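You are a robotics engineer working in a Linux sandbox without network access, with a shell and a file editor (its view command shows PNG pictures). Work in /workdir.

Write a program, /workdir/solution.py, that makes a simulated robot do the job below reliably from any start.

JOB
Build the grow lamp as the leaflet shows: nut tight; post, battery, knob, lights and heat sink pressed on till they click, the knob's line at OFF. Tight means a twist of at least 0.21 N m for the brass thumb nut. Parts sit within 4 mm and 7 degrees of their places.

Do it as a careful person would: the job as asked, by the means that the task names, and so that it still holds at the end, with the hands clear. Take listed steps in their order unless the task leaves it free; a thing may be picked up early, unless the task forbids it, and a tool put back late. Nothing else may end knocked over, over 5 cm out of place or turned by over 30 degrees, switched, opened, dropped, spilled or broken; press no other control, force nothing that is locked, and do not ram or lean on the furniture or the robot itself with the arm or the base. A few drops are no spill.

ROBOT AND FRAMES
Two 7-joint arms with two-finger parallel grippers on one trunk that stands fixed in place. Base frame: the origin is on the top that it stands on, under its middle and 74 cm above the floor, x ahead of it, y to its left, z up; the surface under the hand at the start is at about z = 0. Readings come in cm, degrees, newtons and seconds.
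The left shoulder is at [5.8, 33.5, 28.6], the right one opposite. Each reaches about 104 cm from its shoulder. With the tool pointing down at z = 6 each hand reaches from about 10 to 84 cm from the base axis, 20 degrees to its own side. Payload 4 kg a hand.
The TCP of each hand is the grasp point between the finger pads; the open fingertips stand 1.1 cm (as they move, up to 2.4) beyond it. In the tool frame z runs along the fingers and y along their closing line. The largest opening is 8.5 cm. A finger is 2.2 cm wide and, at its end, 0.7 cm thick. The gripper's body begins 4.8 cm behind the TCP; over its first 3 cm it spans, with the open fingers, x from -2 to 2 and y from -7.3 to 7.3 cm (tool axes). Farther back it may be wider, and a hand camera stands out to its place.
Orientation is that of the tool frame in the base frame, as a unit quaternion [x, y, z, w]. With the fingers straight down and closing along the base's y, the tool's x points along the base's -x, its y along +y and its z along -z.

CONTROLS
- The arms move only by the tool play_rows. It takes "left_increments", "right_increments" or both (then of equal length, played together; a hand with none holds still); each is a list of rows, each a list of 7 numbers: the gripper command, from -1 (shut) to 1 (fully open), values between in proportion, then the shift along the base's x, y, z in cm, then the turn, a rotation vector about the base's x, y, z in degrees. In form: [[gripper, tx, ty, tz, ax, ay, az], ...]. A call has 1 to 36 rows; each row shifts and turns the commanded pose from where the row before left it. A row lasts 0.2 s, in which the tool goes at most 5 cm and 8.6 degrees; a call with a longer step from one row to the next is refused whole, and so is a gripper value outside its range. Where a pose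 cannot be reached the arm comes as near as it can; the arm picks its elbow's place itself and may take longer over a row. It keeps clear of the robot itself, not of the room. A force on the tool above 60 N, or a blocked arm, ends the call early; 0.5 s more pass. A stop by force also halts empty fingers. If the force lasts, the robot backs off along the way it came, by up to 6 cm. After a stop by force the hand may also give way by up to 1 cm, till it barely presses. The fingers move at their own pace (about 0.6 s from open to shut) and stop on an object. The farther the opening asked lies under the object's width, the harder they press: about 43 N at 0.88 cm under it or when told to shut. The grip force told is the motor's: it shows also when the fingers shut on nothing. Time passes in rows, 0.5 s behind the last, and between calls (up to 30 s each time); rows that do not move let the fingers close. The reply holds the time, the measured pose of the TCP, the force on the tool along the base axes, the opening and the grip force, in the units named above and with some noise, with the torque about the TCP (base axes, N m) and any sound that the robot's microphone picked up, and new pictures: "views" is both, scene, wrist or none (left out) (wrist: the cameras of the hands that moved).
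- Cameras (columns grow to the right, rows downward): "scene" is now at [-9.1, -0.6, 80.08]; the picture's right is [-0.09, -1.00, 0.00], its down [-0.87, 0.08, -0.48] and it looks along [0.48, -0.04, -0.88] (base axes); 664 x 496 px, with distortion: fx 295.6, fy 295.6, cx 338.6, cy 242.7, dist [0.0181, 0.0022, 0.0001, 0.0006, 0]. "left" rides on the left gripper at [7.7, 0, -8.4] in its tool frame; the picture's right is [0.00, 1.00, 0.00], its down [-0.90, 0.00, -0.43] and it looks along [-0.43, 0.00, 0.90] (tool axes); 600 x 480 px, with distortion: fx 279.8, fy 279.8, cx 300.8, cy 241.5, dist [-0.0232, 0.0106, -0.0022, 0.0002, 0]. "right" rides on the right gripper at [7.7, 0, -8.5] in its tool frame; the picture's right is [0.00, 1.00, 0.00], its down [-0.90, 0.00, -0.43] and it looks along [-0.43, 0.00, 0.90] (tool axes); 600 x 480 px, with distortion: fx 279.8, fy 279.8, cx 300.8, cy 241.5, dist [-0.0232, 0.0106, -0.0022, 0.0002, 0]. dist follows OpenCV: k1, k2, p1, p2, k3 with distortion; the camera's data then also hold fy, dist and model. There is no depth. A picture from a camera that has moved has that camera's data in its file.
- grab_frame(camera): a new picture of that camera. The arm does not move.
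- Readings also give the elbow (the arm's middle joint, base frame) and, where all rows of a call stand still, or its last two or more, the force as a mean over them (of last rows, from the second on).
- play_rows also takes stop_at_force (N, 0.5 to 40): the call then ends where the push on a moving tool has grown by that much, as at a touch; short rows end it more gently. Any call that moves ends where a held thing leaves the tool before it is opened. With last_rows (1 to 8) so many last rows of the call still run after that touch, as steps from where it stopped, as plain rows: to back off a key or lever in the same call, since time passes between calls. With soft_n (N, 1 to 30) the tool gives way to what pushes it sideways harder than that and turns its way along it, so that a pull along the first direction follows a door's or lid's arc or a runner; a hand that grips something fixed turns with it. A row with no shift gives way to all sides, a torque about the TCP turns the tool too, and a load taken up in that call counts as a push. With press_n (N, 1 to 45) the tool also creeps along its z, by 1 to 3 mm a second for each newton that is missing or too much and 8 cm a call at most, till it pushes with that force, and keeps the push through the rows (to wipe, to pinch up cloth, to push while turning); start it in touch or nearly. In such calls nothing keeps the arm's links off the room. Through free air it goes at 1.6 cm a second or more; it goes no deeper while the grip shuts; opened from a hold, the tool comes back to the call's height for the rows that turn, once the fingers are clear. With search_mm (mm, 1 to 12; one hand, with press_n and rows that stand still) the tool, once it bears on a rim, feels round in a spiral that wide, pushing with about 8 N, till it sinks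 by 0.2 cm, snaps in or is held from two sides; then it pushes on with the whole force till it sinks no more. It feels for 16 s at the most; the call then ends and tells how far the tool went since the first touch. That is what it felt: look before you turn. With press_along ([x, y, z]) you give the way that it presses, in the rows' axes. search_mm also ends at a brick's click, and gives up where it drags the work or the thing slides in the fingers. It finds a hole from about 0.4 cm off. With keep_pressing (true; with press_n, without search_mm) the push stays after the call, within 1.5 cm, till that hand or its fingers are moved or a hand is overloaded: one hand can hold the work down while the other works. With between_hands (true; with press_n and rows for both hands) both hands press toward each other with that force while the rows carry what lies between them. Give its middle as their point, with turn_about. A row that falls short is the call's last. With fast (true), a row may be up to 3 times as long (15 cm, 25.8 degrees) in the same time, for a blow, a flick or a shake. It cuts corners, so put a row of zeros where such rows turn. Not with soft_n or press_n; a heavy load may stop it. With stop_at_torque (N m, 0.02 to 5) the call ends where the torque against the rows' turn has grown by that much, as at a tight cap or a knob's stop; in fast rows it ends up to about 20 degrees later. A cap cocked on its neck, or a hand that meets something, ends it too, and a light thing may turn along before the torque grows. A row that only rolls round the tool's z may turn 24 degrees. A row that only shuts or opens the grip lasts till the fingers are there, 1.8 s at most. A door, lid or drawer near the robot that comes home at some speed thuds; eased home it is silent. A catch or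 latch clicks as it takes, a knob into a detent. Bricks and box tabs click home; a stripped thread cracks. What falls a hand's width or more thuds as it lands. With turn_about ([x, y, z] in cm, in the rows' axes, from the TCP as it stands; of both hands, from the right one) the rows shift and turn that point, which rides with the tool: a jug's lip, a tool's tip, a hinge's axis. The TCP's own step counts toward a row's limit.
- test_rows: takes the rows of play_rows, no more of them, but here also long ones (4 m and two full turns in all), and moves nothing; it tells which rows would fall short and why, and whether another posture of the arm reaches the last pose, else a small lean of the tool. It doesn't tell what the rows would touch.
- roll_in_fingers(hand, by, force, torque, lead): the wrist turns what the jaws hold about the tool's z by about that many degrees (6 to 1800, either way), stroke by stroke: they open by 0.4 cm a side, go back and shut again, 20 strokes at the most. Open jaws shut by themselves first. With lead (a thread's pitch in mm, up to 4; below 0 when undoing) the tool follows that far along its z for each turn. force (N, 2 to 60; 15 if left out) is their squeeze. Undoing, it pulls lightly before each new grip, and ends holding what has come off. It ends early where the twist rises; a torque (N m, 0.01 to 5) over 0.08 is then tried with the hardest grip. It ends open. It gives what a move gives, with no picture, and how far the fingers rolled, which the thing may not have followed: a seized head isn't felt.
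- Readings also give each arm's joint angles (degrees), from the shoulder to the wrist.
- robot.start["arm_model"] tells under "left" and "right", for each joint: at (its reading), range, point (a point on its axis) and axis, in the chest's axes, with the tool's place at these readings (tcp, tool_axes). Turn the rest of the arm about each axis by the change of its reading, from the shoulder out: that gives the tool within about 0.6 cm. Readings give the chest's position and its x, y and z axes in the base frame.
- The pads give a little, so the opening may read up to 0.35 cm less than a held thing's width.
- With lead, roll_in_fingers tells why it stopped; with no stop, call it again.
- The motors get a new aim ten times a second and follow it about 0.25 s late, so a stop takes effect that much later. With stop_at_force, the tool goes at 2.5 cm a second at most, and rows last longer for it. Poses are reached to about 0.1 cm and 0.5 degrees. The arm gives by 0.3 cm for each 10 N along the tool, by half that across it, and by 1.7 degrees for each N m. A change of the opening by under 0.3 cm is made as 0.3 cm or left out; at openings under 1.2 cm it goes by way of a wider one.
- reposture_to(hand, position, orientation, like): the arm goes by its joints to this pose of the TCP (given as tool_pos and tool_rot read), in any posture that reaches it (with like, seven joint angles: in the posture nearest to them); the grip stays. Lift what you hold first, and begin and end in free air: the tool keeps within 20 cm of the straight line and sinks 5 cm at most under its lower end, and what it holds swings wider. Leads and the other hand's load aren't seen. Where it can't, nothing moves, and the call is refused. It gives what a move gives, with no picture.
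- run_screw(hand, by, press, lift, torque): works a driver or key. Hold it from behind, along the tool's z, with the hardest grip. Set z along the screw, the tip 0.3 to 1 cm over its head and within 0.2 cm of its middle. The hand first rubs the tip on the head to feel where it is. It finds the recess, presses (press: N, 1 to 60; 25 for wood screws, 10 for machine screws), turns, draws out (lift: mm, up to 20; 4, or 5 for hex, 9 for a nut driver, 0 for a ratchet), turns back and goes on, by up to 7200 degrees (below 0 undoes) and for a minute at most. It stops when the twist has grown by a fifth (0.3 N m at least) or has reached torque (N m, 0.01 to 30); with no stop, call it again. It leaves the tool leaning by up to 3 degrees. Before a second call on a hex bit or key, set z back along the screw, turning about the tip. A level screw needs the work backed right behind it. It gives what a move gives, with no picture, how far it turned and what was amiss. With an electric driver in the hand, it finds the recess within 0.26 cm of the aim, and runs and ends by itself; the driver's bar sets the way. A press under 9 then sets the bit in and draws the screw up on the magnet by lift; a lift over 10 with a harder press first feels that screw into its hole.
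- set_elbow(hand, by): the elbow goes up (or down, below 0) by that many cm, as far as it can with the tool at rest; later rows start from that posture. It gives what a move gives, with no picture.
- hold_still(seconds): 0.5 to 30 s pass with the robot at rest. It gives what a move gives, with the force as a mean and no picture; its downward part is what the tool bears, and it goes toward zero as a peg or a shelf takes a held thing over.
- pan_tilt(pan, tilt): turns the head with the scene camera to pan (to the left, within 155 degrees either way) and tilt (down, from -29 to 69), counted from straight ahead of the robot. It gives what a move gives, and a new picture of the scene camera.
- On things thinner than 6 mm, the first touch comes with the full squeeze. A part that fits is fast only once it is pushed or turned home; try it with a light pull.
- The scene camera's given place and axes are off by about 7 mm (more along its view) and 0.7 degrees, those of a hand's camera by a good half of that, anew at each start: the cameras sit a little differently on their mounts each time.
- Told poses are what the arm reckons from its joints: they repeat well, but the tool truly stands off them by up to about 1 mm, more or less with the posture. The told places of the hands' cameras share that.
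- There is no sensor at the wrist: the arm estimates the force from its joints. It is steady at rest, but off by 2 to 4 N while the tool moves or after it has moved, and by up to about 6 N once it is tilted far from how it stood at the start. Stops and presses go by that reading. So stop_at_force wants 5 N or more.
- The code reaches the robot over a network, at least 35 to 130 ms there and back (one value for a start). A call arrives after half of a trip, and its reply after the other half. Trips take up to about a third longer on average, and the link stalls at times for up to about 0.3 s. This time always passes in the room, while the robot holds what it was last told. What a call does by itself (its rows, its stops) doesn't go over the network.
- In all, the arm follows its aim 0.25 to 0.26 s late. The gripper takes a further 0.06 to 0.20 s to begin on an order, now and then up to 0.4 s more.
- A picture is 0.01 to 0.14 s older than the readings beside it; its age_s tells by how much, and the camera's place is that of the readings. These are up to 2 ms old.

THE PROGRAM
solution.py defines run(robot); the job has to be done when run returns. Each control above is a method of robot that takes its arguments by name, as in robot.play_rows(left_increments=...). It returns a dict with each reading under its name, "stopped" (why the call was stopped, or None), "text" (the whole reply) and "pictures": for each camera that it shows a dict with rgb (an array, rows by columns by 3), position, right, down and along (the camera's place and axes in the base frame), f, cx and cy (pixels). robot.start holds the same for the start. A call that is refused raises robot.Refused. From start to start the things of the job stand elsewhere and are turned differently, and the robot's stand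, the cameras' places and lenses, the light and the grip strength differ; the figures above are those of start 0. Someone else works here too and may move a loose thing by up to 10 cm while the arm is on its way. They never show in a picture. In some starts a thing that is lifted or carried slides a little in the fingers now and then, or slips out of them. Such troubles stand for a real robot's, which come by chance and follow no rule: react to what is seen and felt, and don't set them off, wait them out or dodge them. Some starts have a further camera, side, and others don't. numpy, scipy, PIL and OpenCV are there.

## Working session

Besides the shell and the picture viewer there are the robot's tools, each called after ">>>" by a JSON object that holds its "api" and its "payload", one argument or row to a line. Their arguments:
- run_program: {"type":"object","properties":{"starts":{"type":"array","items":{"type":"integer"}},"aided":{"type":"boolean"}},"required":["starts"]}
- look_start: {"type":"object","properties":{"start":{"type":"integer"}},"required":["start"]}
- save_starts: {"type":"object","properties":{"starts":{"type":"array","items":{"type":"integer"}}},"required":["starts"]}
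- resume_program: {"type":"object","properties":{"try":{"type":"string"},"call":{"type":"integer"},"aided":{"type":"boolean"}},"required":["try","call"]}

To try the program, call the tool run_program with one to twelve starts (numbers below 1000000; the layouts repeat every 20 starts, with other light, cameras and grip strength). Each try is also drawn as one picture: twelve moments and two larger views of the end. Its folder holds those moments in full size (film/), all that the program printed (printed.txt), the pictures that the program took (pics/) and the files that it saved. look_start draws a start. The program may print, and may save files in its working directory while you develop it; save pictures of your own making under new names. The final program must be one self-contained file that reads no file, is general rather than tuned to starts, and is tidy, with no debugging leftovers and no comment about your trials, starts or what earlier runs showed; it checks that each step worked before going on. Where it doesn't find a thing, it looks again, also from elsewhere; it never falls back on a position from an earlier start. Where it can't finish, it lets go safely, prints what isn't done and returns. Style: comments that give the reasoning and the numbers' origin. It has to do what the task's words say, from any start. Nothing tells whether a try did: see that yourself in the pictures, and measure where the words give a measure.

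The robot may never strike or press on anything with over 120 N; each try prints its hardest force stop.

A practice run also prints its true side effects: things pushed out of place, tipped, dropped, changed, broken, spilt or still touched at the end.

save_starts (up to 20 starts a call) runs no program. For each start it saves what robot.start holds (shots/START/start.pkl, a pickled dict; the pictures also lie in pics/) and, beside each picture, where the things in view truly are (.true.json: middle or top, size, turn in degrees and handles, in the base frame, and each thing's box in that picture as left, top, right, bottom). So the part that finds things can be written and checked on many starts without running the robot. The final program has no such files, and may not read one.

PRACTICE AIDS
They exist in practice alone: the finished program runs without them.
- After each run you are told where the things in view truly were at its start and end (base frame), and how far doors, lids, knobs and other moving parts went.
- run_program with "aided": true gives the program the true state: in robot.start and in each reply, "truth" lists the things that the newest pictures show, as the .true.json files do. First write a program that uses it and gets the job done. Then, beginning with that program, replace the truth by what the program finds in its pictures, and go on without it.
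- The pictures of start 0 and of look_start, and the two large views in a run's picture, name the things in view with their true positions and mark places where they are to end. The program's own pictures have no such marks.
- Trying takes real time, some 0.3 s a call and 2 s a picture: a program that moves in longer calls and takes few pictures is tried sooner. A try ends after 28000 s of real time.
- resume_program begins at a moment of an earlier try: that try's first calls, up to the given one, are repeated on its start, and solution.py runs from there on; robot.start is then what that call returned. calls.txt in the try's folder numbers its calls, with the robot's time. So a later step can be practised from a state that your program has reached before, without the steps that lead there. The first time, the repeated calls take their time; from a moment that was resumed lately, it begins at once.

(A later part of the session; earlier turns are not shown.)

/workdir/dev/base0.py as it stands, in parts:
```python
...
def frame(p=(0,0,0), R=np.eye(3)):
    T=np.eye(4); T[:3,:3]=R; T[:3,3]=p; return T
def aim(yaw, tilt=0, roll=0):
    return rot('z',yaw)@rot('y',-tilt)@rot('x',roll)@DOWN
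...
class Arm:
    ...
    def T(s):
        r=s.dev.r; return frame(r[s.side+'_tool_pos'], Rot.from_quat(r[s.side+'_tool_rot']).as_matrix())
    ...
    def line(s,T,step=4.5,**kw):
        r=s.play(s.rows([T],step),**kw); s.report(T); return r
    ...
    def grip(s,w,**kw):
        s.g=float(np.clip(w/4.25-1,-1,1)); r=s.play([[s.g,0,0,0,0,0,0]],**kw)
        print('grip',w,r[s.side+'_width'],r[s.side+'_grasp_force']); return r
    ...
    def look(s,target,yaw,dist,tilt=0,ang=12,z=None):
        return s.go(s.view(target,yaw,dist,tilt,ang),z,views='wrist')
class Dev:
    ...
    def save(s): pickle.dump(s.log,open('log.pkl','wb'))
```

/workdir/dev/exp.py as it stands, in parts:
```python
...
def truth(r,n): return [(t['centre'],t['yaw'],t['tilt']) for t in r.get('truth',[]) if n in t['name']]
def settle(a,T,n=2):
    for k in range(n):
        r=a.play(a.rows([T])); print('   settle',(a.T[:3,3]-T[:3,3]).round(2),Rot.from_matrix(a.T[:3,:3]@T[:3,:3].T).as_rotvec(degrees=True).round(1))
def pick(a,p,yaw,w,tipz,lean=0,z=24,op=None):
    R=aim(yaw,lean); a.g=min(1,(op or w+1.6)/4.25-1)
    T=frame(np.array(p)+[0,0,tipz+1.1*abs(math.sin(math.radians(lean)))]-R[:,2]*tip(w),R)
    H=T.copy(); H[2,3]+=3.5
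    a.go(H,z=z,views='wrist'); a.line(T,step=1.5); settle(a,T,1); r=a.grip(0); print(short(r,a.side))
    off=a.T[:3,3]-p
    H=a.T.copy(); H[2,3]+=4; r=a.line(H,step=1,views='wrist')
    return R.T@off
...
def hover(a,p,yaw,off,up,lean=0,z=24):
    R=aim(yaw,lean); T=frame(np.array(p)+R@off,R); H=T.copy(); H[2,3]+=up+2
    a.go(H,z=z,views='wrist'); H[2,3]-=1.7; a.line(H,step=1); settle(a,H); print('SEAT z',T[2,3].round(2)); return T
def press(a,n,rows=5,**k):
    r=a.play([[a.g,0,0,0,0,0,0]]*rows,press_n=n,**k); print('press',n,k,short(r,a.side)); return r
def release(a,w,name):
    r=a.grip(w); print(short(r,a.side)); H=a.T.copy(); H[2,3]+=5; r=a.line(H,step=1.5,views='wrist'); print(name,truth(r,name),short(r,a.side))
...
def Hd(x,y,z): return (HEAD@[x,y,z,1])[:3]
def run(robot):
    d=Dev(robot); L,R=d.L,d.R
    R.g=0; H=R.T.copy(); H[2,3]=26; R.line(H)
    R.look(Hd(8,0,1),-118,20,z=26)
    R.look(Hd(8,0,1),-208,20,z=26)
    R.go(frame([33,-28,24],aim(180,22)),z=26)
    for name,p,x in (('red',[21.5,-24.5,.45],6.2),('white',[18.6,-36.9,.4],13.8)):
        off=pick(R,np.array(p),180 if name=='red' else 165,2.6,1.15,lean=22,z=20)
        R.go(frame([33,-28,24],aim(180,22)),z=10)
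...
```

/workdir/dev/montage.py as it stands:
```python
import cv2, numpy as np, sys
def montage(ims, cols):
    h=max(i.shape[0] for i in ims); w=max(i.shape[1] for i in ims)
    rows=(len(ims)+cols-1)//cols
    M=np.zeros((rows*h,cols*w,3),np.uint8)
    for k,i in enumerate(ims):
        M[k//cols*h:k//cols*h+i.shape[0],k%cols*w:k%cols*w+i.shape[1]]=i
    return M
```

```bash
cd /workdir; grep -E '^(press|\[|red|white|blue|sink|STOP|grip 0)' runs/009_start0/printed.txt | cut -c1-220; ls runs/009_start0/pics | grep png | tr '\n' ' '
```

```text
grip 0 2.59 42.7
press 6 {'press_along': [0, 0, -1], 'views': 'wrist'}  t=469.1 pos=[31.96, -0.62, 18.58] F=[-2.5, -1.4, 6.2] M=[-0.12, 0.02, -0.04] w=2.59 gf=42.8
[([31.5, -1.5, 15.9], -28.0, 3)]
press 12 {'press_along': [0, 0, -1], 'views': 'wrist'}  t=471.3 pos=[31.97, -0.61, 18.42] F=[-3.2, -2.4, 12.2] M=[-0.19, 0.08, -0.04] w=2.59 gf=43.0
[([31.5, -1.5, 15.8], -28.0, 3)]
press 20 {'press_along': [0, 0, -1], 'views': 'wrist'}  t=473.4 pos=[31.97, -0.61, 18.32] F=[-4.0, -3.7, 19.7] M=[-0.27, 0.1, 0.0] w=2.59 gf=42.8
[([31.5, -1.5, 15.6], -28.0, 3)]
press 30 {'press_along': [0, 0, -1], 'views': 'wrist'}  t=475.6 pos=[32.0, -0.57, 18.22] F=[-2.9, -3.9, 29.9] M=[-0.35, 0.2, 0.0] w=2.59 gf=43.0
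[([31.5, -1.5, 15.5], -28.0, 6)]
red [([31.5, -1.5, 15.6], -28.0, 6)]  t=478.3 pos=[31.94, -0.63, 21.76] F=[-2.6, -0.3, -2.3] M=[-0.12, -0.2, -0.01] w=3.6 gf=0.1
grip 0 2.59 43.0
press 6 {'press_along': [0, 0, -1], 'views': 'wrist'}  t=497.2 pos=[28.38, -7.44, 18.63] F=[-1.5, -2.9, 5.9] M=[0.09, -0.05, -0.11] w=2.59 gf=43.2
[([30.9, -2.7, 14.7], -118.0, 0), ([27.9, -8.3, 15.9], -24.0, 2)]
press 12 {'press_along': [0, 0, -1], 'views': 'wrist'}  t=499.4 pos=[28.39, -7.44, 18.37] F=[-1.4, -3.2, 11.4] M=[-0.01, 0.01, -0.12] w=2.59 gf=42.6
[([30.9, -2.7, 14.7], -118.0, 0), ([27.9, -8.3, 15.7], -24.0, 2)]
press 20 {'press_along': [0, 0, -1], 'views': 'wrist'}  t=501.6 pos=[28.4, -7.44, 18.26] F=[-2.0, -4.0, 19.8] M=[-0.15, 0.09, -0.11] w=2.59 gf=42.4
[([30.9, -2.7, 14.7], -118.0, 0), ([27.9, -8.3, 15.6], -24.0, 2)]
press 30 {'press_along': [0, 0, -1], 'views': 'wrist'} heard: snap t=503.7 pos=[28.38, -7.48, 17.75] F=[-3.8, -6.7, 30.2] M=[-0.3, 0.17, -0.09] w=2.59 gf=42.7
[([30.9, -2.7, 14.7], -118.0, 0), ([27.9, -8.3, 15.1], -23.0, 0)]
white [([30.9, -2.7, 14.7], -118.0, 0), ([27.9, -8.3, 15.2], -23.0, 0)]  t=506.7 pos=[28.39, -7.43, 21.52] F=[-2.7, -1.6, -2.1] M=[0.24, -0.16, 0.01] w=3.6 gf=0.1
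grip 0 2.56 42.4
press 6 {'views': 'wrist'}  t=532.5 pos=[29.73, -4.98, 18.57] F=[0.9, 3.5, 6.1] M=[0.11, -0.07, 0.01] w=2.56 gf=43.0
[([29.6, -5.0, 16.0], -149.0, 1)]
press 12 {'views': 'wrist'}  t=534.7 pos=[29.74, -5.0, 18.49] F=[1.4, 5.3, 11.6] M=[0.19, 0.12, 0.08] w=2.56 gf=43.3
[([29.7, -5.0, 15.9], -149.0, 1)]
press 20 {'views': 'wrist'}  t=536.9 pos=[29.72, -5.01, 18.25] F=[1.2, 5.8, 19.4] M=[0.51, 0.28, -0.03] w=2.56 gf=42.6
[([29.7, -5.0, 15.6], -149.0, 2)]
press 30 {'views': 'wrist'}  t=539.0 pos=[29.71, -5.01, 18.14] F=[-1.2, 6.4, 30.8] M=[0.58, 0.03, -0.1] w=2.56 gf=42.9
[([29.6, -5.0, 15.5], -149.0, 2)]
blue p [([29.7, -5.0, 15.6], -149.0, 2)]  t=542.2 pos=[29.58, -4.99, 21.57] F=[-1.0, 0.1, -2.7] M=[-0.04, -0.05, -0.2] w=3.65 gf=0.0
grip 0 4.72 42.7
press 6 {'views': 'wrist'}  t=581.0 pos=[29.71, -4.97, 18.16] F=[-0.2, -1.1, 1.7] M=[0.07, -0.04, 0.09] w=4.72 gf=42.9
[([29.6, -4.9, 16.7], -119.0, 0)]
press 6 {'views': 'wrist'}  t=583.2 pos=[29.71, -5.04, 18.04] F=[-0.5, -1.5, 5.7] M=[0.15, 0.0, -0.13] w=4.72 gf=42.7
[([29.6, -5.0, 16.6], -119.0, 1)]
press 12 {'views': 'wrist'}  t=585.3 pos=[29.71, -5.07, 17.99] F=[-1.2, -0.8, 10.9] M=[0.28, -0.06, -0.11] w=4.72 gf=42.7
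[([29.6, -5.0, 16.5], -119.0, 1)]
press 20 {'views': 'wrist'}  t=587.5 pos=[29.74, -5.1, 17.97] F=[-2.1, 2.5, 20.0] M=[0.21, -0.02, -0.01] w=4.72 gf=42.6
[([29.7, -5.0, 16.5], -118.0, 1)]
press 30 {'views': 'wrist'}  t=589.6 pos=[29.74, -5.11, 17.93] F=[-0.8, 3.5, 28.9] M=[0.04, 0.04, -0.04] w=4.72 gf=43.1
[([29.7, -5.0, 16.5], -118.0, 2)]
sink [([29.7, -5.0, 16.5], -118.0, 1)]  t=593.2 pos=[29.7, -4.91, 21.4] F=[0.3, -1.9, -1.6] M=[0.23, 0.24, -0.08] w=6.05 gf=0.0
188_right.png 190_right.png 191_right.png 193_right.png 197_right.png 199_right.png 203_right.png 205_right.png 206_right.png 207_right.png 209_right.png 211_right.png 215_right.png 217_right.png 222_right.png 223_right.png 224_right.png 225_right.png 227_right.png 232_left.png 237_left.png 238_left.png 242_left.png 243_left.png 244_left.png 245_left.png 247_left.png 248_left.png 253_left.png 256_right.png 259_left.png 264_left.png 265_left.png 266_left.png 267_left.png 268_left.png 270_left.png 271_left.png 272_left.png 
```

View /workdir/runs/009_start0/film.png

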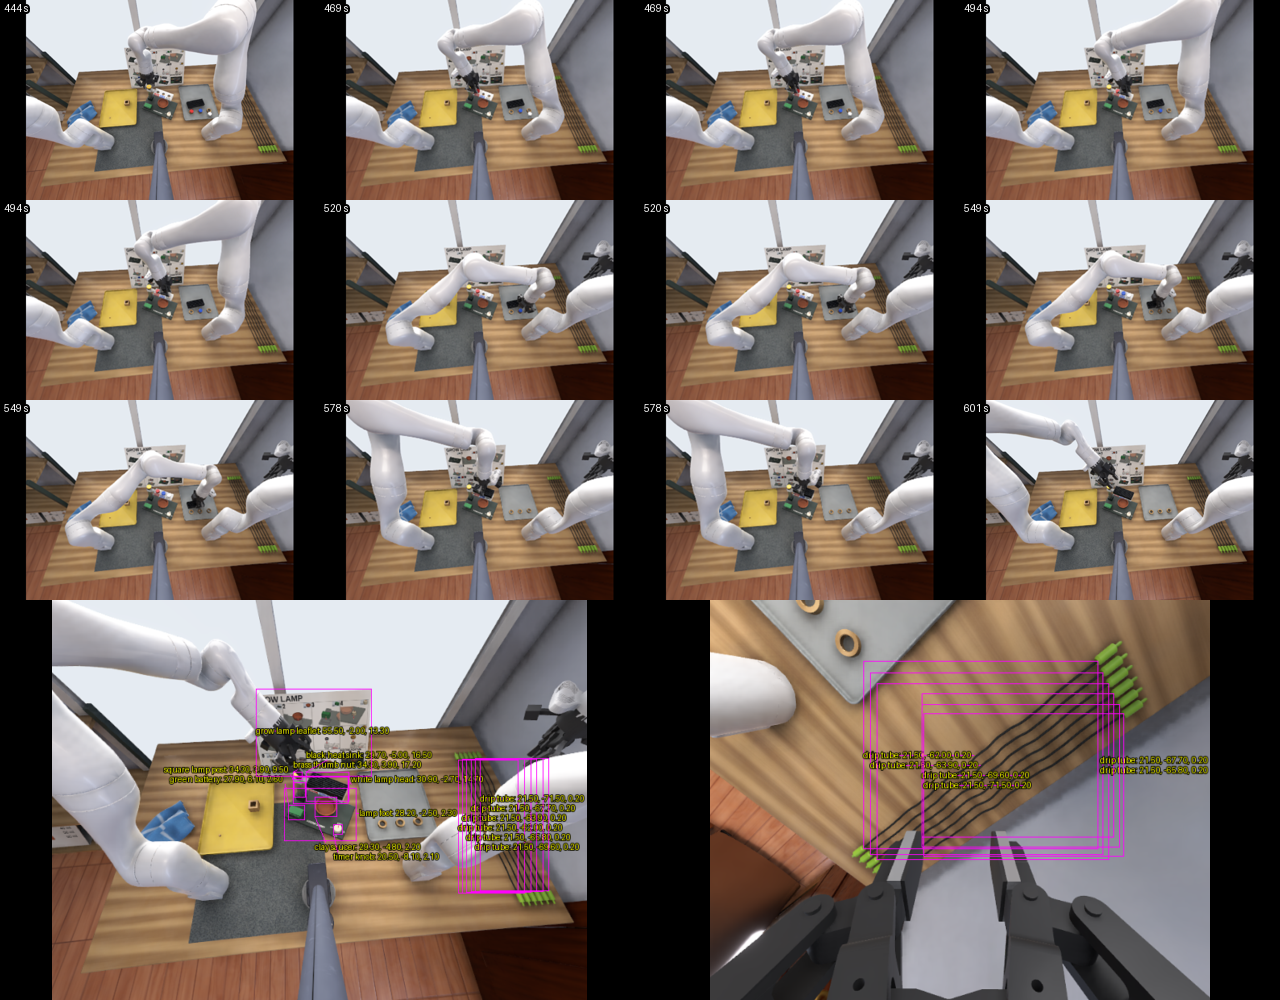

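```bash
cd /workdir; python - <<'E'
import cv2,sys,numpy as np
sys.path.insert(0,'dev')
from montage import montage
ims=[cv2.imread(f'runs/009_start0/pics/{n}.png') for n in ('256_right','190_right','247_left','259_left','272_left','268_left')]
ims[0]=(255*(cv2.resize(ims[0][100:340,150:450],None,fx=2,fy=2,interpolation=cv2.INTER_CUBIC)/255)**.5).astype(np.uint8)
cv2.imwrite('view/a.png',montage(ims,3))
E
```

```text
(no output)
```

View /workdir/view/a.png

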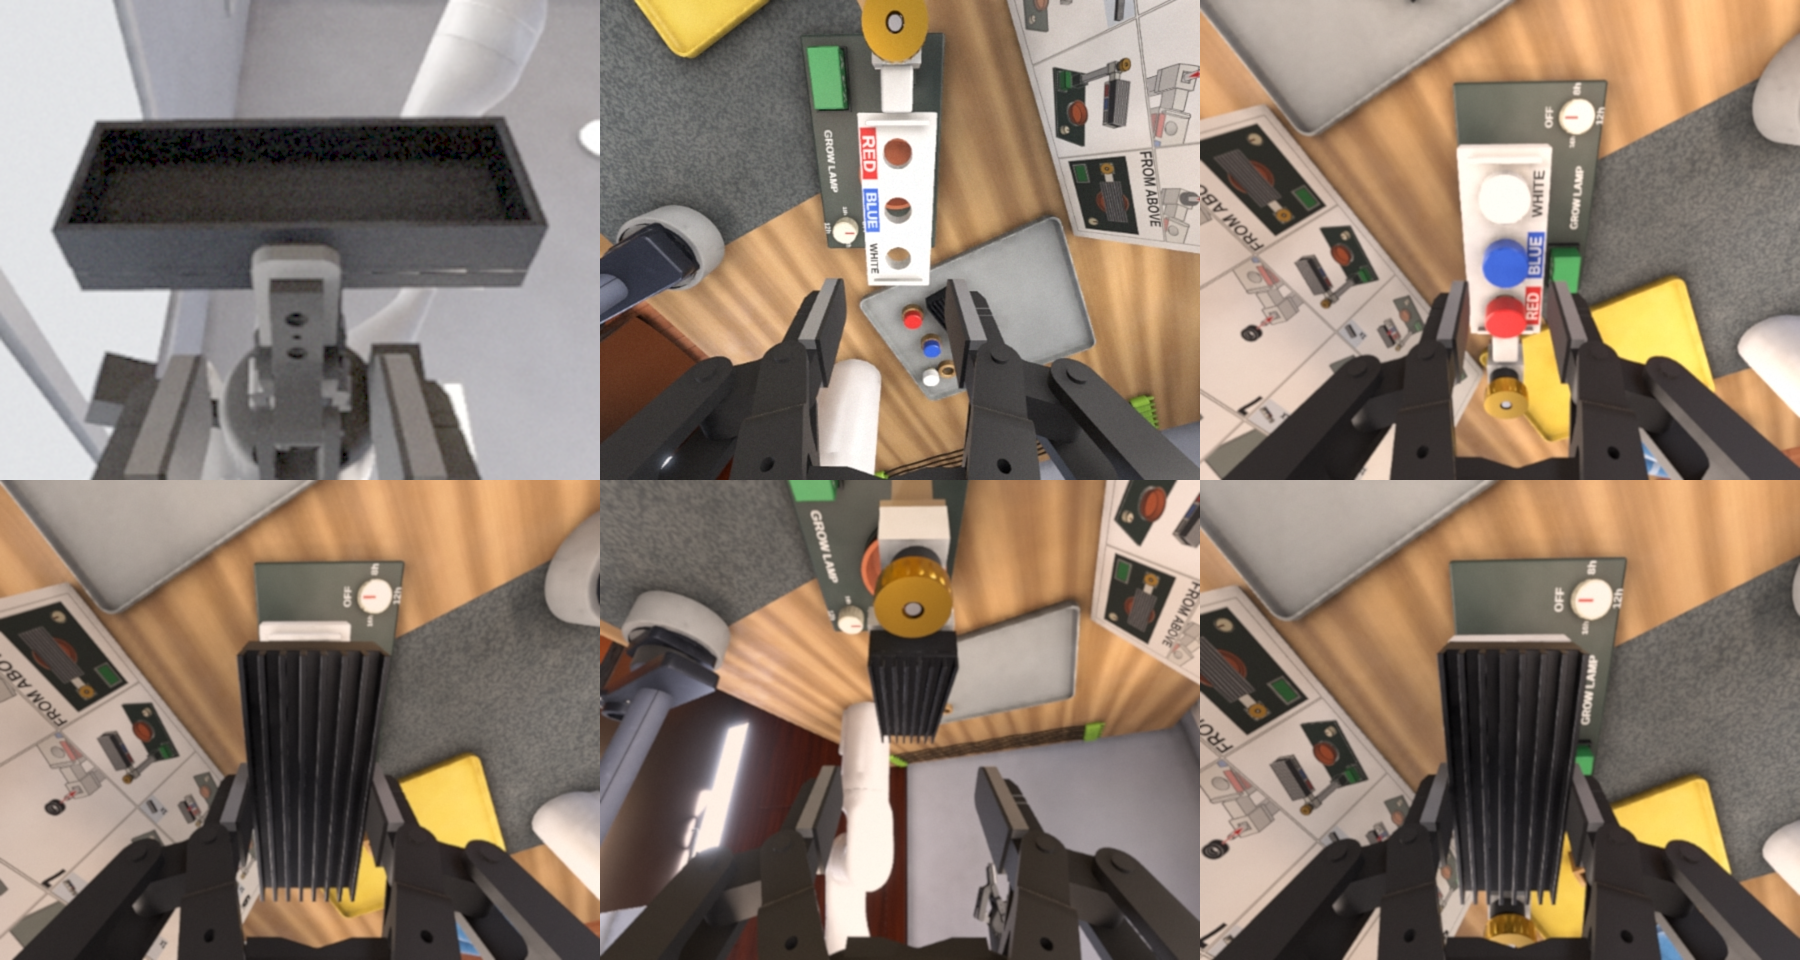

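```bash
cd /workdir; grep -n '542.2' runs/009_start0/calls.txt; python - <<'E'
s=open('dev/exp.py').read()
i=s.index('def run(robot)')
s=s[:i]+'''def poke(a,p,yaw,name):
    a.g=-1; T=frame(np.array(p)+[0,0,2.45+.7],aim(yaw)); H=T.copy(); H[2,3]+=3; a.line(H); a.grip(0); a.line(T,step=1); settle(a,T,1)
    for n in (10,15,20,25,30,35,40,45):
        r=press(a,n,6); 
        if 'snap' in r['text']: break
    a.line(H,step=1.5); r=a.line(H,views='wrist'); print(truth(r,name))
def run(robot):
    d=Dev(robot); L,R=d.L,d.R
    poke(L,Hd(10,0,3),62,'blue p')
    poke(L,Hd(6.2,0,3),62,'red p')
    off=pick(L,np.array([27.45,-28.8,.4]),-82+180,4.7,.5,z=24)
    hover(L,Hd(10,0,1.38),-118+180,off,2.0,z=26)
    for n in (6,6,10,15,20,25,30):
        r=press(L,n,8,views='wrist'); print(truth(r,'sink'))
        if 'snap' in r['text']: break
    release(L,6,'sink')
    if 'snap' not in r['text']: poke(L,Hd(10,0,4.1),62,'sink')
    L.look(Hd(8,0,1),-208+180,20,z=28)
    L.look(Hd(8,0,1),62,20,tilt=40,z=28)
    d.save()
'''
open('dev/exp.py','w').write(s)
E
cat dev/base0.py dev/exp.py > solution.py
```

```text
206:206 542.2 s play_rows
```

>>> {"api": "resume_program", "payload": {
  "try": "009_start0",
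  "call": 206,
  "aided": true
}}

```text
start 0: the program ran to its end; ended at 612 s after 43 calls; force stops 0; side effects: none; picture: runs/010_start0/film.png
truly, at the start (base frame, cm): lamp foot middle [28.2, -2.4, 2.3], turned -117.0 degrees; clay saucer middle [37.0, 31.5, 1.4], turned -90.0 degrees; white lamp head middle [37.5, -30.9, 1.4], turned -90.0 degrees; black spacer middle [22.0, 33.0, 0.8], turned -90.0 degrees; green battery middle [22.0, 20.0, 1.8], turned -90.0 degrees; timer knob middle [28.2, 32.5, 1.3], turned -90.0 degrees; square lamp post middle [32.0, 21.5, 8.7], turned -90.0 degrees; brass thumb nut middle [22.0, 27.0, 1.1], turned -90.0 degrees; red plug-in light middle [21.5, -24.5, 1.5], turned -90.0 degrees; blue plug-in light middle [21.5, -31.0, 1.5], turned -90.0 degrees; white plug-in light middle [18.6, -36.9, 1.5], turned -101.0 degrees; black heat sink middle [27.5, -28.8, 1.6], turned -82.0 degrees; grow lamp leaflet middle [55.5, -2.0, 13.3], turned -90.0 degrees; yellow lamp tray middle [30.0, 27.0, 1.7], turned -90.0 degrees; grey lamp tray middle [30.0, -31.0, 0.7], turned -90.0 degrees
truly, at the end (base frame, cm): lamp foot middle [28.2, -2.5, 2.3], turned -117.0 degrees; clay saucer middle [29.3, -4.8, 2.2], turned -137.0 degrees; white lamp head middle [30.9, -2.7, 14.7], turned -117.0 degrees; black spacer middle [34.4, 3.8, 16.1], turned -87.0 degrees; green battery middle [27.9, 6.1, 2.6], turned -117.0 degrees; timer knob middle [20.5, -8.1, 2.1], turned -117.0 degrees; square lamp post middle [34.3, 3.9, 9.5], turned -117.0 degrees; brass thumb nut middle [34.3, 3.9, 17.2], turned -91.0 degrees; black heat sink middle [29.7, -5.0, 16.3], turned -118.0 degrees; grow lamp leaflet middle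 [55.5, -2.0, 13.3], turned -90.0 degrees; drip tube middle [21.5, -62.0, 0.2]; drip tube middle [21.5, -63.9, 0.2]; drip tube middle [21.5, -65.8, 0.2]; drip tube middle [21.5, -67.7, 0.2]; drip tube middle [21.5, -69.6, 0.2]; grey lamp tray middle [29.9, -31.0, 0.7], turned -90.0 degrees
2 0.06] [0.1 0.3 0.2] [ 58.  65. -35.  51.  33.  72.  -5.] [-2.4, -0.4, -0.1]
left to [ 27.4 -28.8   3.1] err [ 0.01  0.01 -0.07] [-0.2 -0.   0.2] [ 58.  67. -34.  54.  34.  68.  -6.] [-1.5, 0.2, 0.1]
   settle [0.01 0.03 0.03] [-0.2 -0.  -0.3]
grip 0 4.72 42.9
 t=579.1 pos=[27.43, -28.75, 3.1] F=[-1.1, 0.7, -0.5] M=[0.13, -0.08, 0.06] w=4.72 gf=42.9
left to [ 27.4 -28.8   7.1] err [-0.02 -0.07 -0.01] [-0.   0.2 -0. ] [ 59.  64. -34.  52.  32.  72.  -4.] [-0.5, -0.5, -2.3]
left to [29.7 -4.9 21.8] err [-0.04  0.02  0.01] [0.  0.  0.1] [ 25.  33. -52.  93.  28.  68.  35.] [-0.7, -0.4, -4.1]
left to [29.7 -4.9 20.1] err [ 0.01 -0.01 -0.04] [0.1 0.1 0.3] [ 25.  34. -52.  94.  29.  66.  34.] [-1.1, -1.2, -3.5]
   settle [ 0.04 -0.03  0.03] [ 0.   0.  -0.3]
   settle [ 0.03  0.06 -0.02] [ 0.1 -0.4  0.1]
SEAT z 17.78
press 6 {'views': 'wrist'}  t=588.6 pos=[29.76, -4.93, 17.91] F=[1.2, 0.6, 5.0] M=[0.08, 0.55, -0.12] w=4.72 gf=42.1
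[([29.7, -5.0, 16.4], -118.0, 0)]
press 6 {'views': 'wrist'}  t=590.7 pos=[29.75, -4.95, 17.91] F=[1.0, 0.4, 4.8] M=[0.07, 0.54, -0.11] w=4.72 gf=43.1
[([29.6, -5.0, 16.4], -118.0, 0)]
press 10 {'views': 'wrist'}  t=592.9 pos=[29.76, -4.97, 17.9] F=[0.5, 0.3, 9.0] M=[0.15, 0.57, -0.13] w=4.72 gf=43.1
[([29.7, -5.0, 16.4], -118.0, 0)]
press 15 {'views': 'wrist'}  t=595.1 pos=[29.76, -4.98, 17.89] F=[1.6, 1.3, 13.1] M=[0.21, 0.62, -0.11] w=4.72 gf=43.2
[([29.7, -5.0, 16.4], -118.0, 0)]
press 20 {'views': 'wrist'}  t=597.2 pos=[29.79, -4.99, 17.87] F=[1.1, 2.6, 19.0] M=[0.26, 0.65, -0.06] w=4.72 gf=43.1
[([29.7, -5.0, 16.4], -118.0, 0)]
press 25 {'views': 'wrist'}  t=599.4 pos=[29.8, -5.01, 17.84] F=[0.3, 4.4, 24.9] M=[0.22, 0.58, -0.01] w=4.72 gf=43.0
[([29.7, -5.0, 16.4], -118.0, 0)]
press 30 {'views': 'wrist'} heard: snap t=601.5 pos=[29.8, -4.97, 17.72] F=[-0.6, 5.4, 27.4] M=[0.07, 0.24, 0.02] w=4.72 gf=42.5
[([29.7, -5.0, 16.3], -118.0, 0)]
grip 6 6.05 0.1
 t=603.3 pos=[29.8, -4.93, 17.76] F=[-1.2, -0.2, -2.0] M=[0.08, 0.03, -0.03] w=6.05 gf=0.1
left to [29.8 -4.9 22.8] err [-0.06  0.15 -1.52] [ 0.2  0.3 -0.3] [ 25.  33. -52.  93.  28.  67.  35.] [0.0, -1.6, -3.2]
sink [([29.7, -5.0, 16.3], -118.0, 0)]  t=604.7 pos=[29.74, -4.78, 21.24] F=[0.0, -1.6, -3.2] M=[0.25, -0.02, -0.16] w=6.05 gf=0.1
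left to [33.3 -4.6 25.7] err [-0.05 -0.04  0.05] [-0.1  0.  -0. ] [ 15.  44. -76.  84.  42.  84. 118.] [-0.8, -1.3, -1.6]
left to [28.4 -7.4 25.1] err [ 0.03 -0.04 -0.02] [ 0.  -0.   0.3] [ 65.  48. -26.  63.  39. 110.  29.] [-0.6, -0.7, -2.4]
```

```bash
cd /workdir; grep -E '^(press|\[|red|white|blue|sink|STOP|grip 0)' runs/010_start0/printed.txt | cut -c1-220
```

```text
grip 0 0.0 31.4
press 10 {}  t=547.9 pos=[29.78, -4.93, 19.09] F=[-1.8, 2.9, 10.7] M=[0.12, -0.06, 0.09] w=0.0 gf=32.8
press 15 {}  t=549.6 pos=[29.78, -4.93, 19.08] F=[-2.6, 4.4, 16.6] M=[0.13, -0.04, 0.09] w=0.0 gf=32.8
press 20 {}  t=551.3 pos=[29.79, -4.95, 19.07] F=[-2.9, 5.4, 20.5] M=[0.16, 0.02, 0.06] w=0.0 gf=32.8
press 25 {}  t=553.1 pos=[29.8, -4.96, 19.05] F=[-3.2, 6.6, 24.9] M=[0.16, 0.01, 0.06] w=0.0 gf=32.8
press 30 {}  t=554.8 pos=[29.8, -4.98, 19.02] F=[-2.5, 7.6, 30.7] M=[0.25, -0.01, 0.04] w=0.0 gf=32.2
press 35 {} heard: snap t=556.6 pos=[29.78, -4.95, 18.64] F=[-2.2, 7.1, 30.7] M=[0.34, -0.05, -0.01] w=0.0 gf=33.1
[([29.7, -5.0, 15.2], -149.0, 0)]
grip 0 0.0 31.7
press 10 {}  t=563.7 pos=[31.45, -1.71, 19.1] F=[-1.4, -1.9, 9.3] M=[-0.05, 0.04, 0.04] w=0.0 gf=32.7
press 15 {}  t=565.4 pos=[31.45, -1.72, 19.1] F=[-2.0, -0.3, 15.6] M=[-0.02, 0.09, 0.06] w=0.0 gf=32.8
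press 20 {}  t=567.2 pos=[31.45, -1.72, 19.09] F=[-2.5, 0.7, 19.8] M=[0.02, 0.1, 0.05] w=0.0 gf=32.8
press 25 {}  t=568.9 pos=[31.47, -1.75, 19.07] F=[-3.2, 2.1, 26.2] M=[0.1, 0.11, 0.06] w=0.0 gf=32.7
press 30 {} heard: snap t=570.6 pos=[31.43, -1.78, 18.67] F=[-3.6, 5.7, 30.9] M=[-0.1, 0.12, -0.07] w=0.0 gf=33.0
[([31.5, -1.6, 15.2], -28.0, 0)]
grip 0 4.72 42.9
press 6 {'views': 'wrist'}  t=588.6 pos=[29.76, -4.93, 17.91] F=[1.2, 0.6, 5.0] M=[0.08, 0.55, -0.12] w=4.72 gf=42.1
[([29.7, -5.0, 16.4], -118.0, 0)]
press 6 {'views': 'wrist'}  t=590.7 pos=[29.75, -4.95, 17.91] F=[1.0, 0.4, 4.8] M=[0.07, 0.54, -0.11] w=4.72 gf=43.1
[([29.6, -5.0, 16.4], -118.0, 0)]
press 10 {'views': 'wrist'}  t=592.9 pos=[29.76, -4.97, 17.9] F=[0.5, 0.3, 9.0] M=[0.15, 0.57, -0.13] w=4.72 gf=43.1
[([29.7, -5.0, 16.4], -118.0, 0)]
press 15 {'views': 'wrist'}  t=595.1 pos=[29.76, -4.98, 17.89] F=[1.6, 1.3, 13.1] M=[0.21, 0.62, -0.11] w=4.72 gf=43.2
[([29.7, -5.0, 16.4], -118.0, 0)]
press 20 {'views': 'wrist'}  t=597.2 pos=[29.79, -4.99, 17.87] F=[1.1, 2.6, 19.0] M=[0.26, 0.65, -0.06] w=4.72 gf=43.1
[([29.7, -5.0, 16.4], -118.0, 0)]
press 25 {'views': 'wrist'}  t=599.4 pos=[29.8, -5.01, 17.84] F=[0.3, 4.4, 24.9] M=[0.22, 0.58, -0.01] w=4.72 gf=43.0
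[([29.7, -5.0, 16.4], -118.0, 0)]
press 30 {'views': 'wrist'} heard: snap t=601.5 pos=[29.8, -4.97, 17.72] F=[-0.6, 5.4, 27.4] M=[0.07, 0.24, 0.02] w=4.72 gf=42.5
[([29.7, -5.0, 16.3], -118.0, 0)]
sink [([29.7, -5.0, 16.3], -118.0, 0)]  t=604.7 pos=[29.74, -4.78, 21.24] F=[0.0, -1.6, -3.2] M=[0.25, -0.02, -0.16] w=6.05 gf=0.1
```

```bash
cd /workdir
python - <<'E'
import pickle
for run in ('005','006'):
    for r in pickle.load(open(f'runs/{run}_start0/log.pkl','rb')):
        n=[t['centre'] for t in r.get('truth',[]) if 'nut' in t['name']]
        if n: print(run,r['time_s'],r['right_tool_pos'],n)
E
```

```text
005 8.1 [36.75, 31.37, 6.12] [[22.0, 27.0, 1.1]]
005 13.1 [36.75, 31.46, 6.73] [[22.0, 27.0, 1.1]]
005 17.6 [29.25, -4.7, 5.8] [[22.0, 27.0, 1.1]]
005 24.1 [29.2, -4.76, 8.59] [[22.0, 27.0, 1.1]]
005 28.1 [22.0, 20.09, 7.39] [[22.0, 27.0, 1.1]]
005 32.5 [22.09, 20.06, 8.04] [[22.0, 27.0, 1.1]]
005 43.8 [37.95, 4.99, 29.96] [[22.0, 27.0, 1.1]]
005 56.0 [27.93, 6.16, 7.54] [[22.0, 27.0, 1.1]]
005 67.3 [27.88, 6.12, 7.7] [[22.0, 27.0, 1.1]]
005 73.8 [28.18, 32.49, 6.57] [[22.0, 27.0, 1.1]]
005 78.2 [28.21, 32.49, 7.21] [[22.0, 27.0, 1.1]]
005 83.5 [29.08, 28.27, 23.59] [[22.0, 27.0, 1.1]]
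005 93.3 [20.78, -8.09, 7.01] [[22.0, 27.0, 1.1]]
005 104.7 [20.53, -8.11, 8.64] [[22.0, 27.0, 1.1]]
005 108.0 [32.04, 21.44, 18.88] [[22.0, 27.0, 1.1]]
005 112.6 [32.04, 21.52, 19.53] [[22.0, 27.0, 1.1]]
005 114.6 [34.41, 3.79, 21.59] [[22.0, 27.0, 1.1]]
005 127.6 [34.43, 3.82, 18.85] [[22.0, 27.0, 1.1]]
006 131.8 [37.44, -23.54, 6.65] [[22.0, 27.0, 1.1]]
006 136.5 [37.5, -23.59, 7.16] [[22.0, 27.0, 1.1]]
006 139.7 [34.42, 3.91, 22.53] [[22.0, 27.0, 1.1]]
006 157.5 [34.3, 3.89, 22.28] [[22.0, 27.0, 1.1]]
006 163.2 [22.11, 33.03, 6.52] [[22.0, 27.0, 1.1]]
006 167.6 [21.91, 32.99, 7.05] [[22.0, 27.0, 1.1]]
006 171.6 [34.38, 3.85, 22.4] [[22.0, 27.0, 1.1]]
006 179.1 [34.33, 3.77, 23.47] [[22.0, 27.0, 1.1]]
006 181.8 [22.03, 27.01, 6.55] [[22.8, 24.0, 1.1]]
006 186.3 [22.03, 26.95, 7.13] [[24.3, 18.5, 1.1]]
006 198.5 [37.99, 5.06, 30.01] [[24.3, 18.5, 1.1]]
006 209.2 [34.41, 3.9, 22.49] [[24.3, 18.5, 1.1]]
006 214.2 [34.41, 3.96, 20.17] [[24.3, 18.5, 1.1]]
006 217.6 [34.36, 3.87, 20.2] [[24.3, 18.5, 1.1]]
006 221.9 [34.35, 3.87, 20.21] [[24.3, 18.5, 1.1]]
006 225.9 [34.35, 3.87, 20.21] [[24.3, 18.5, 1.1]]
```

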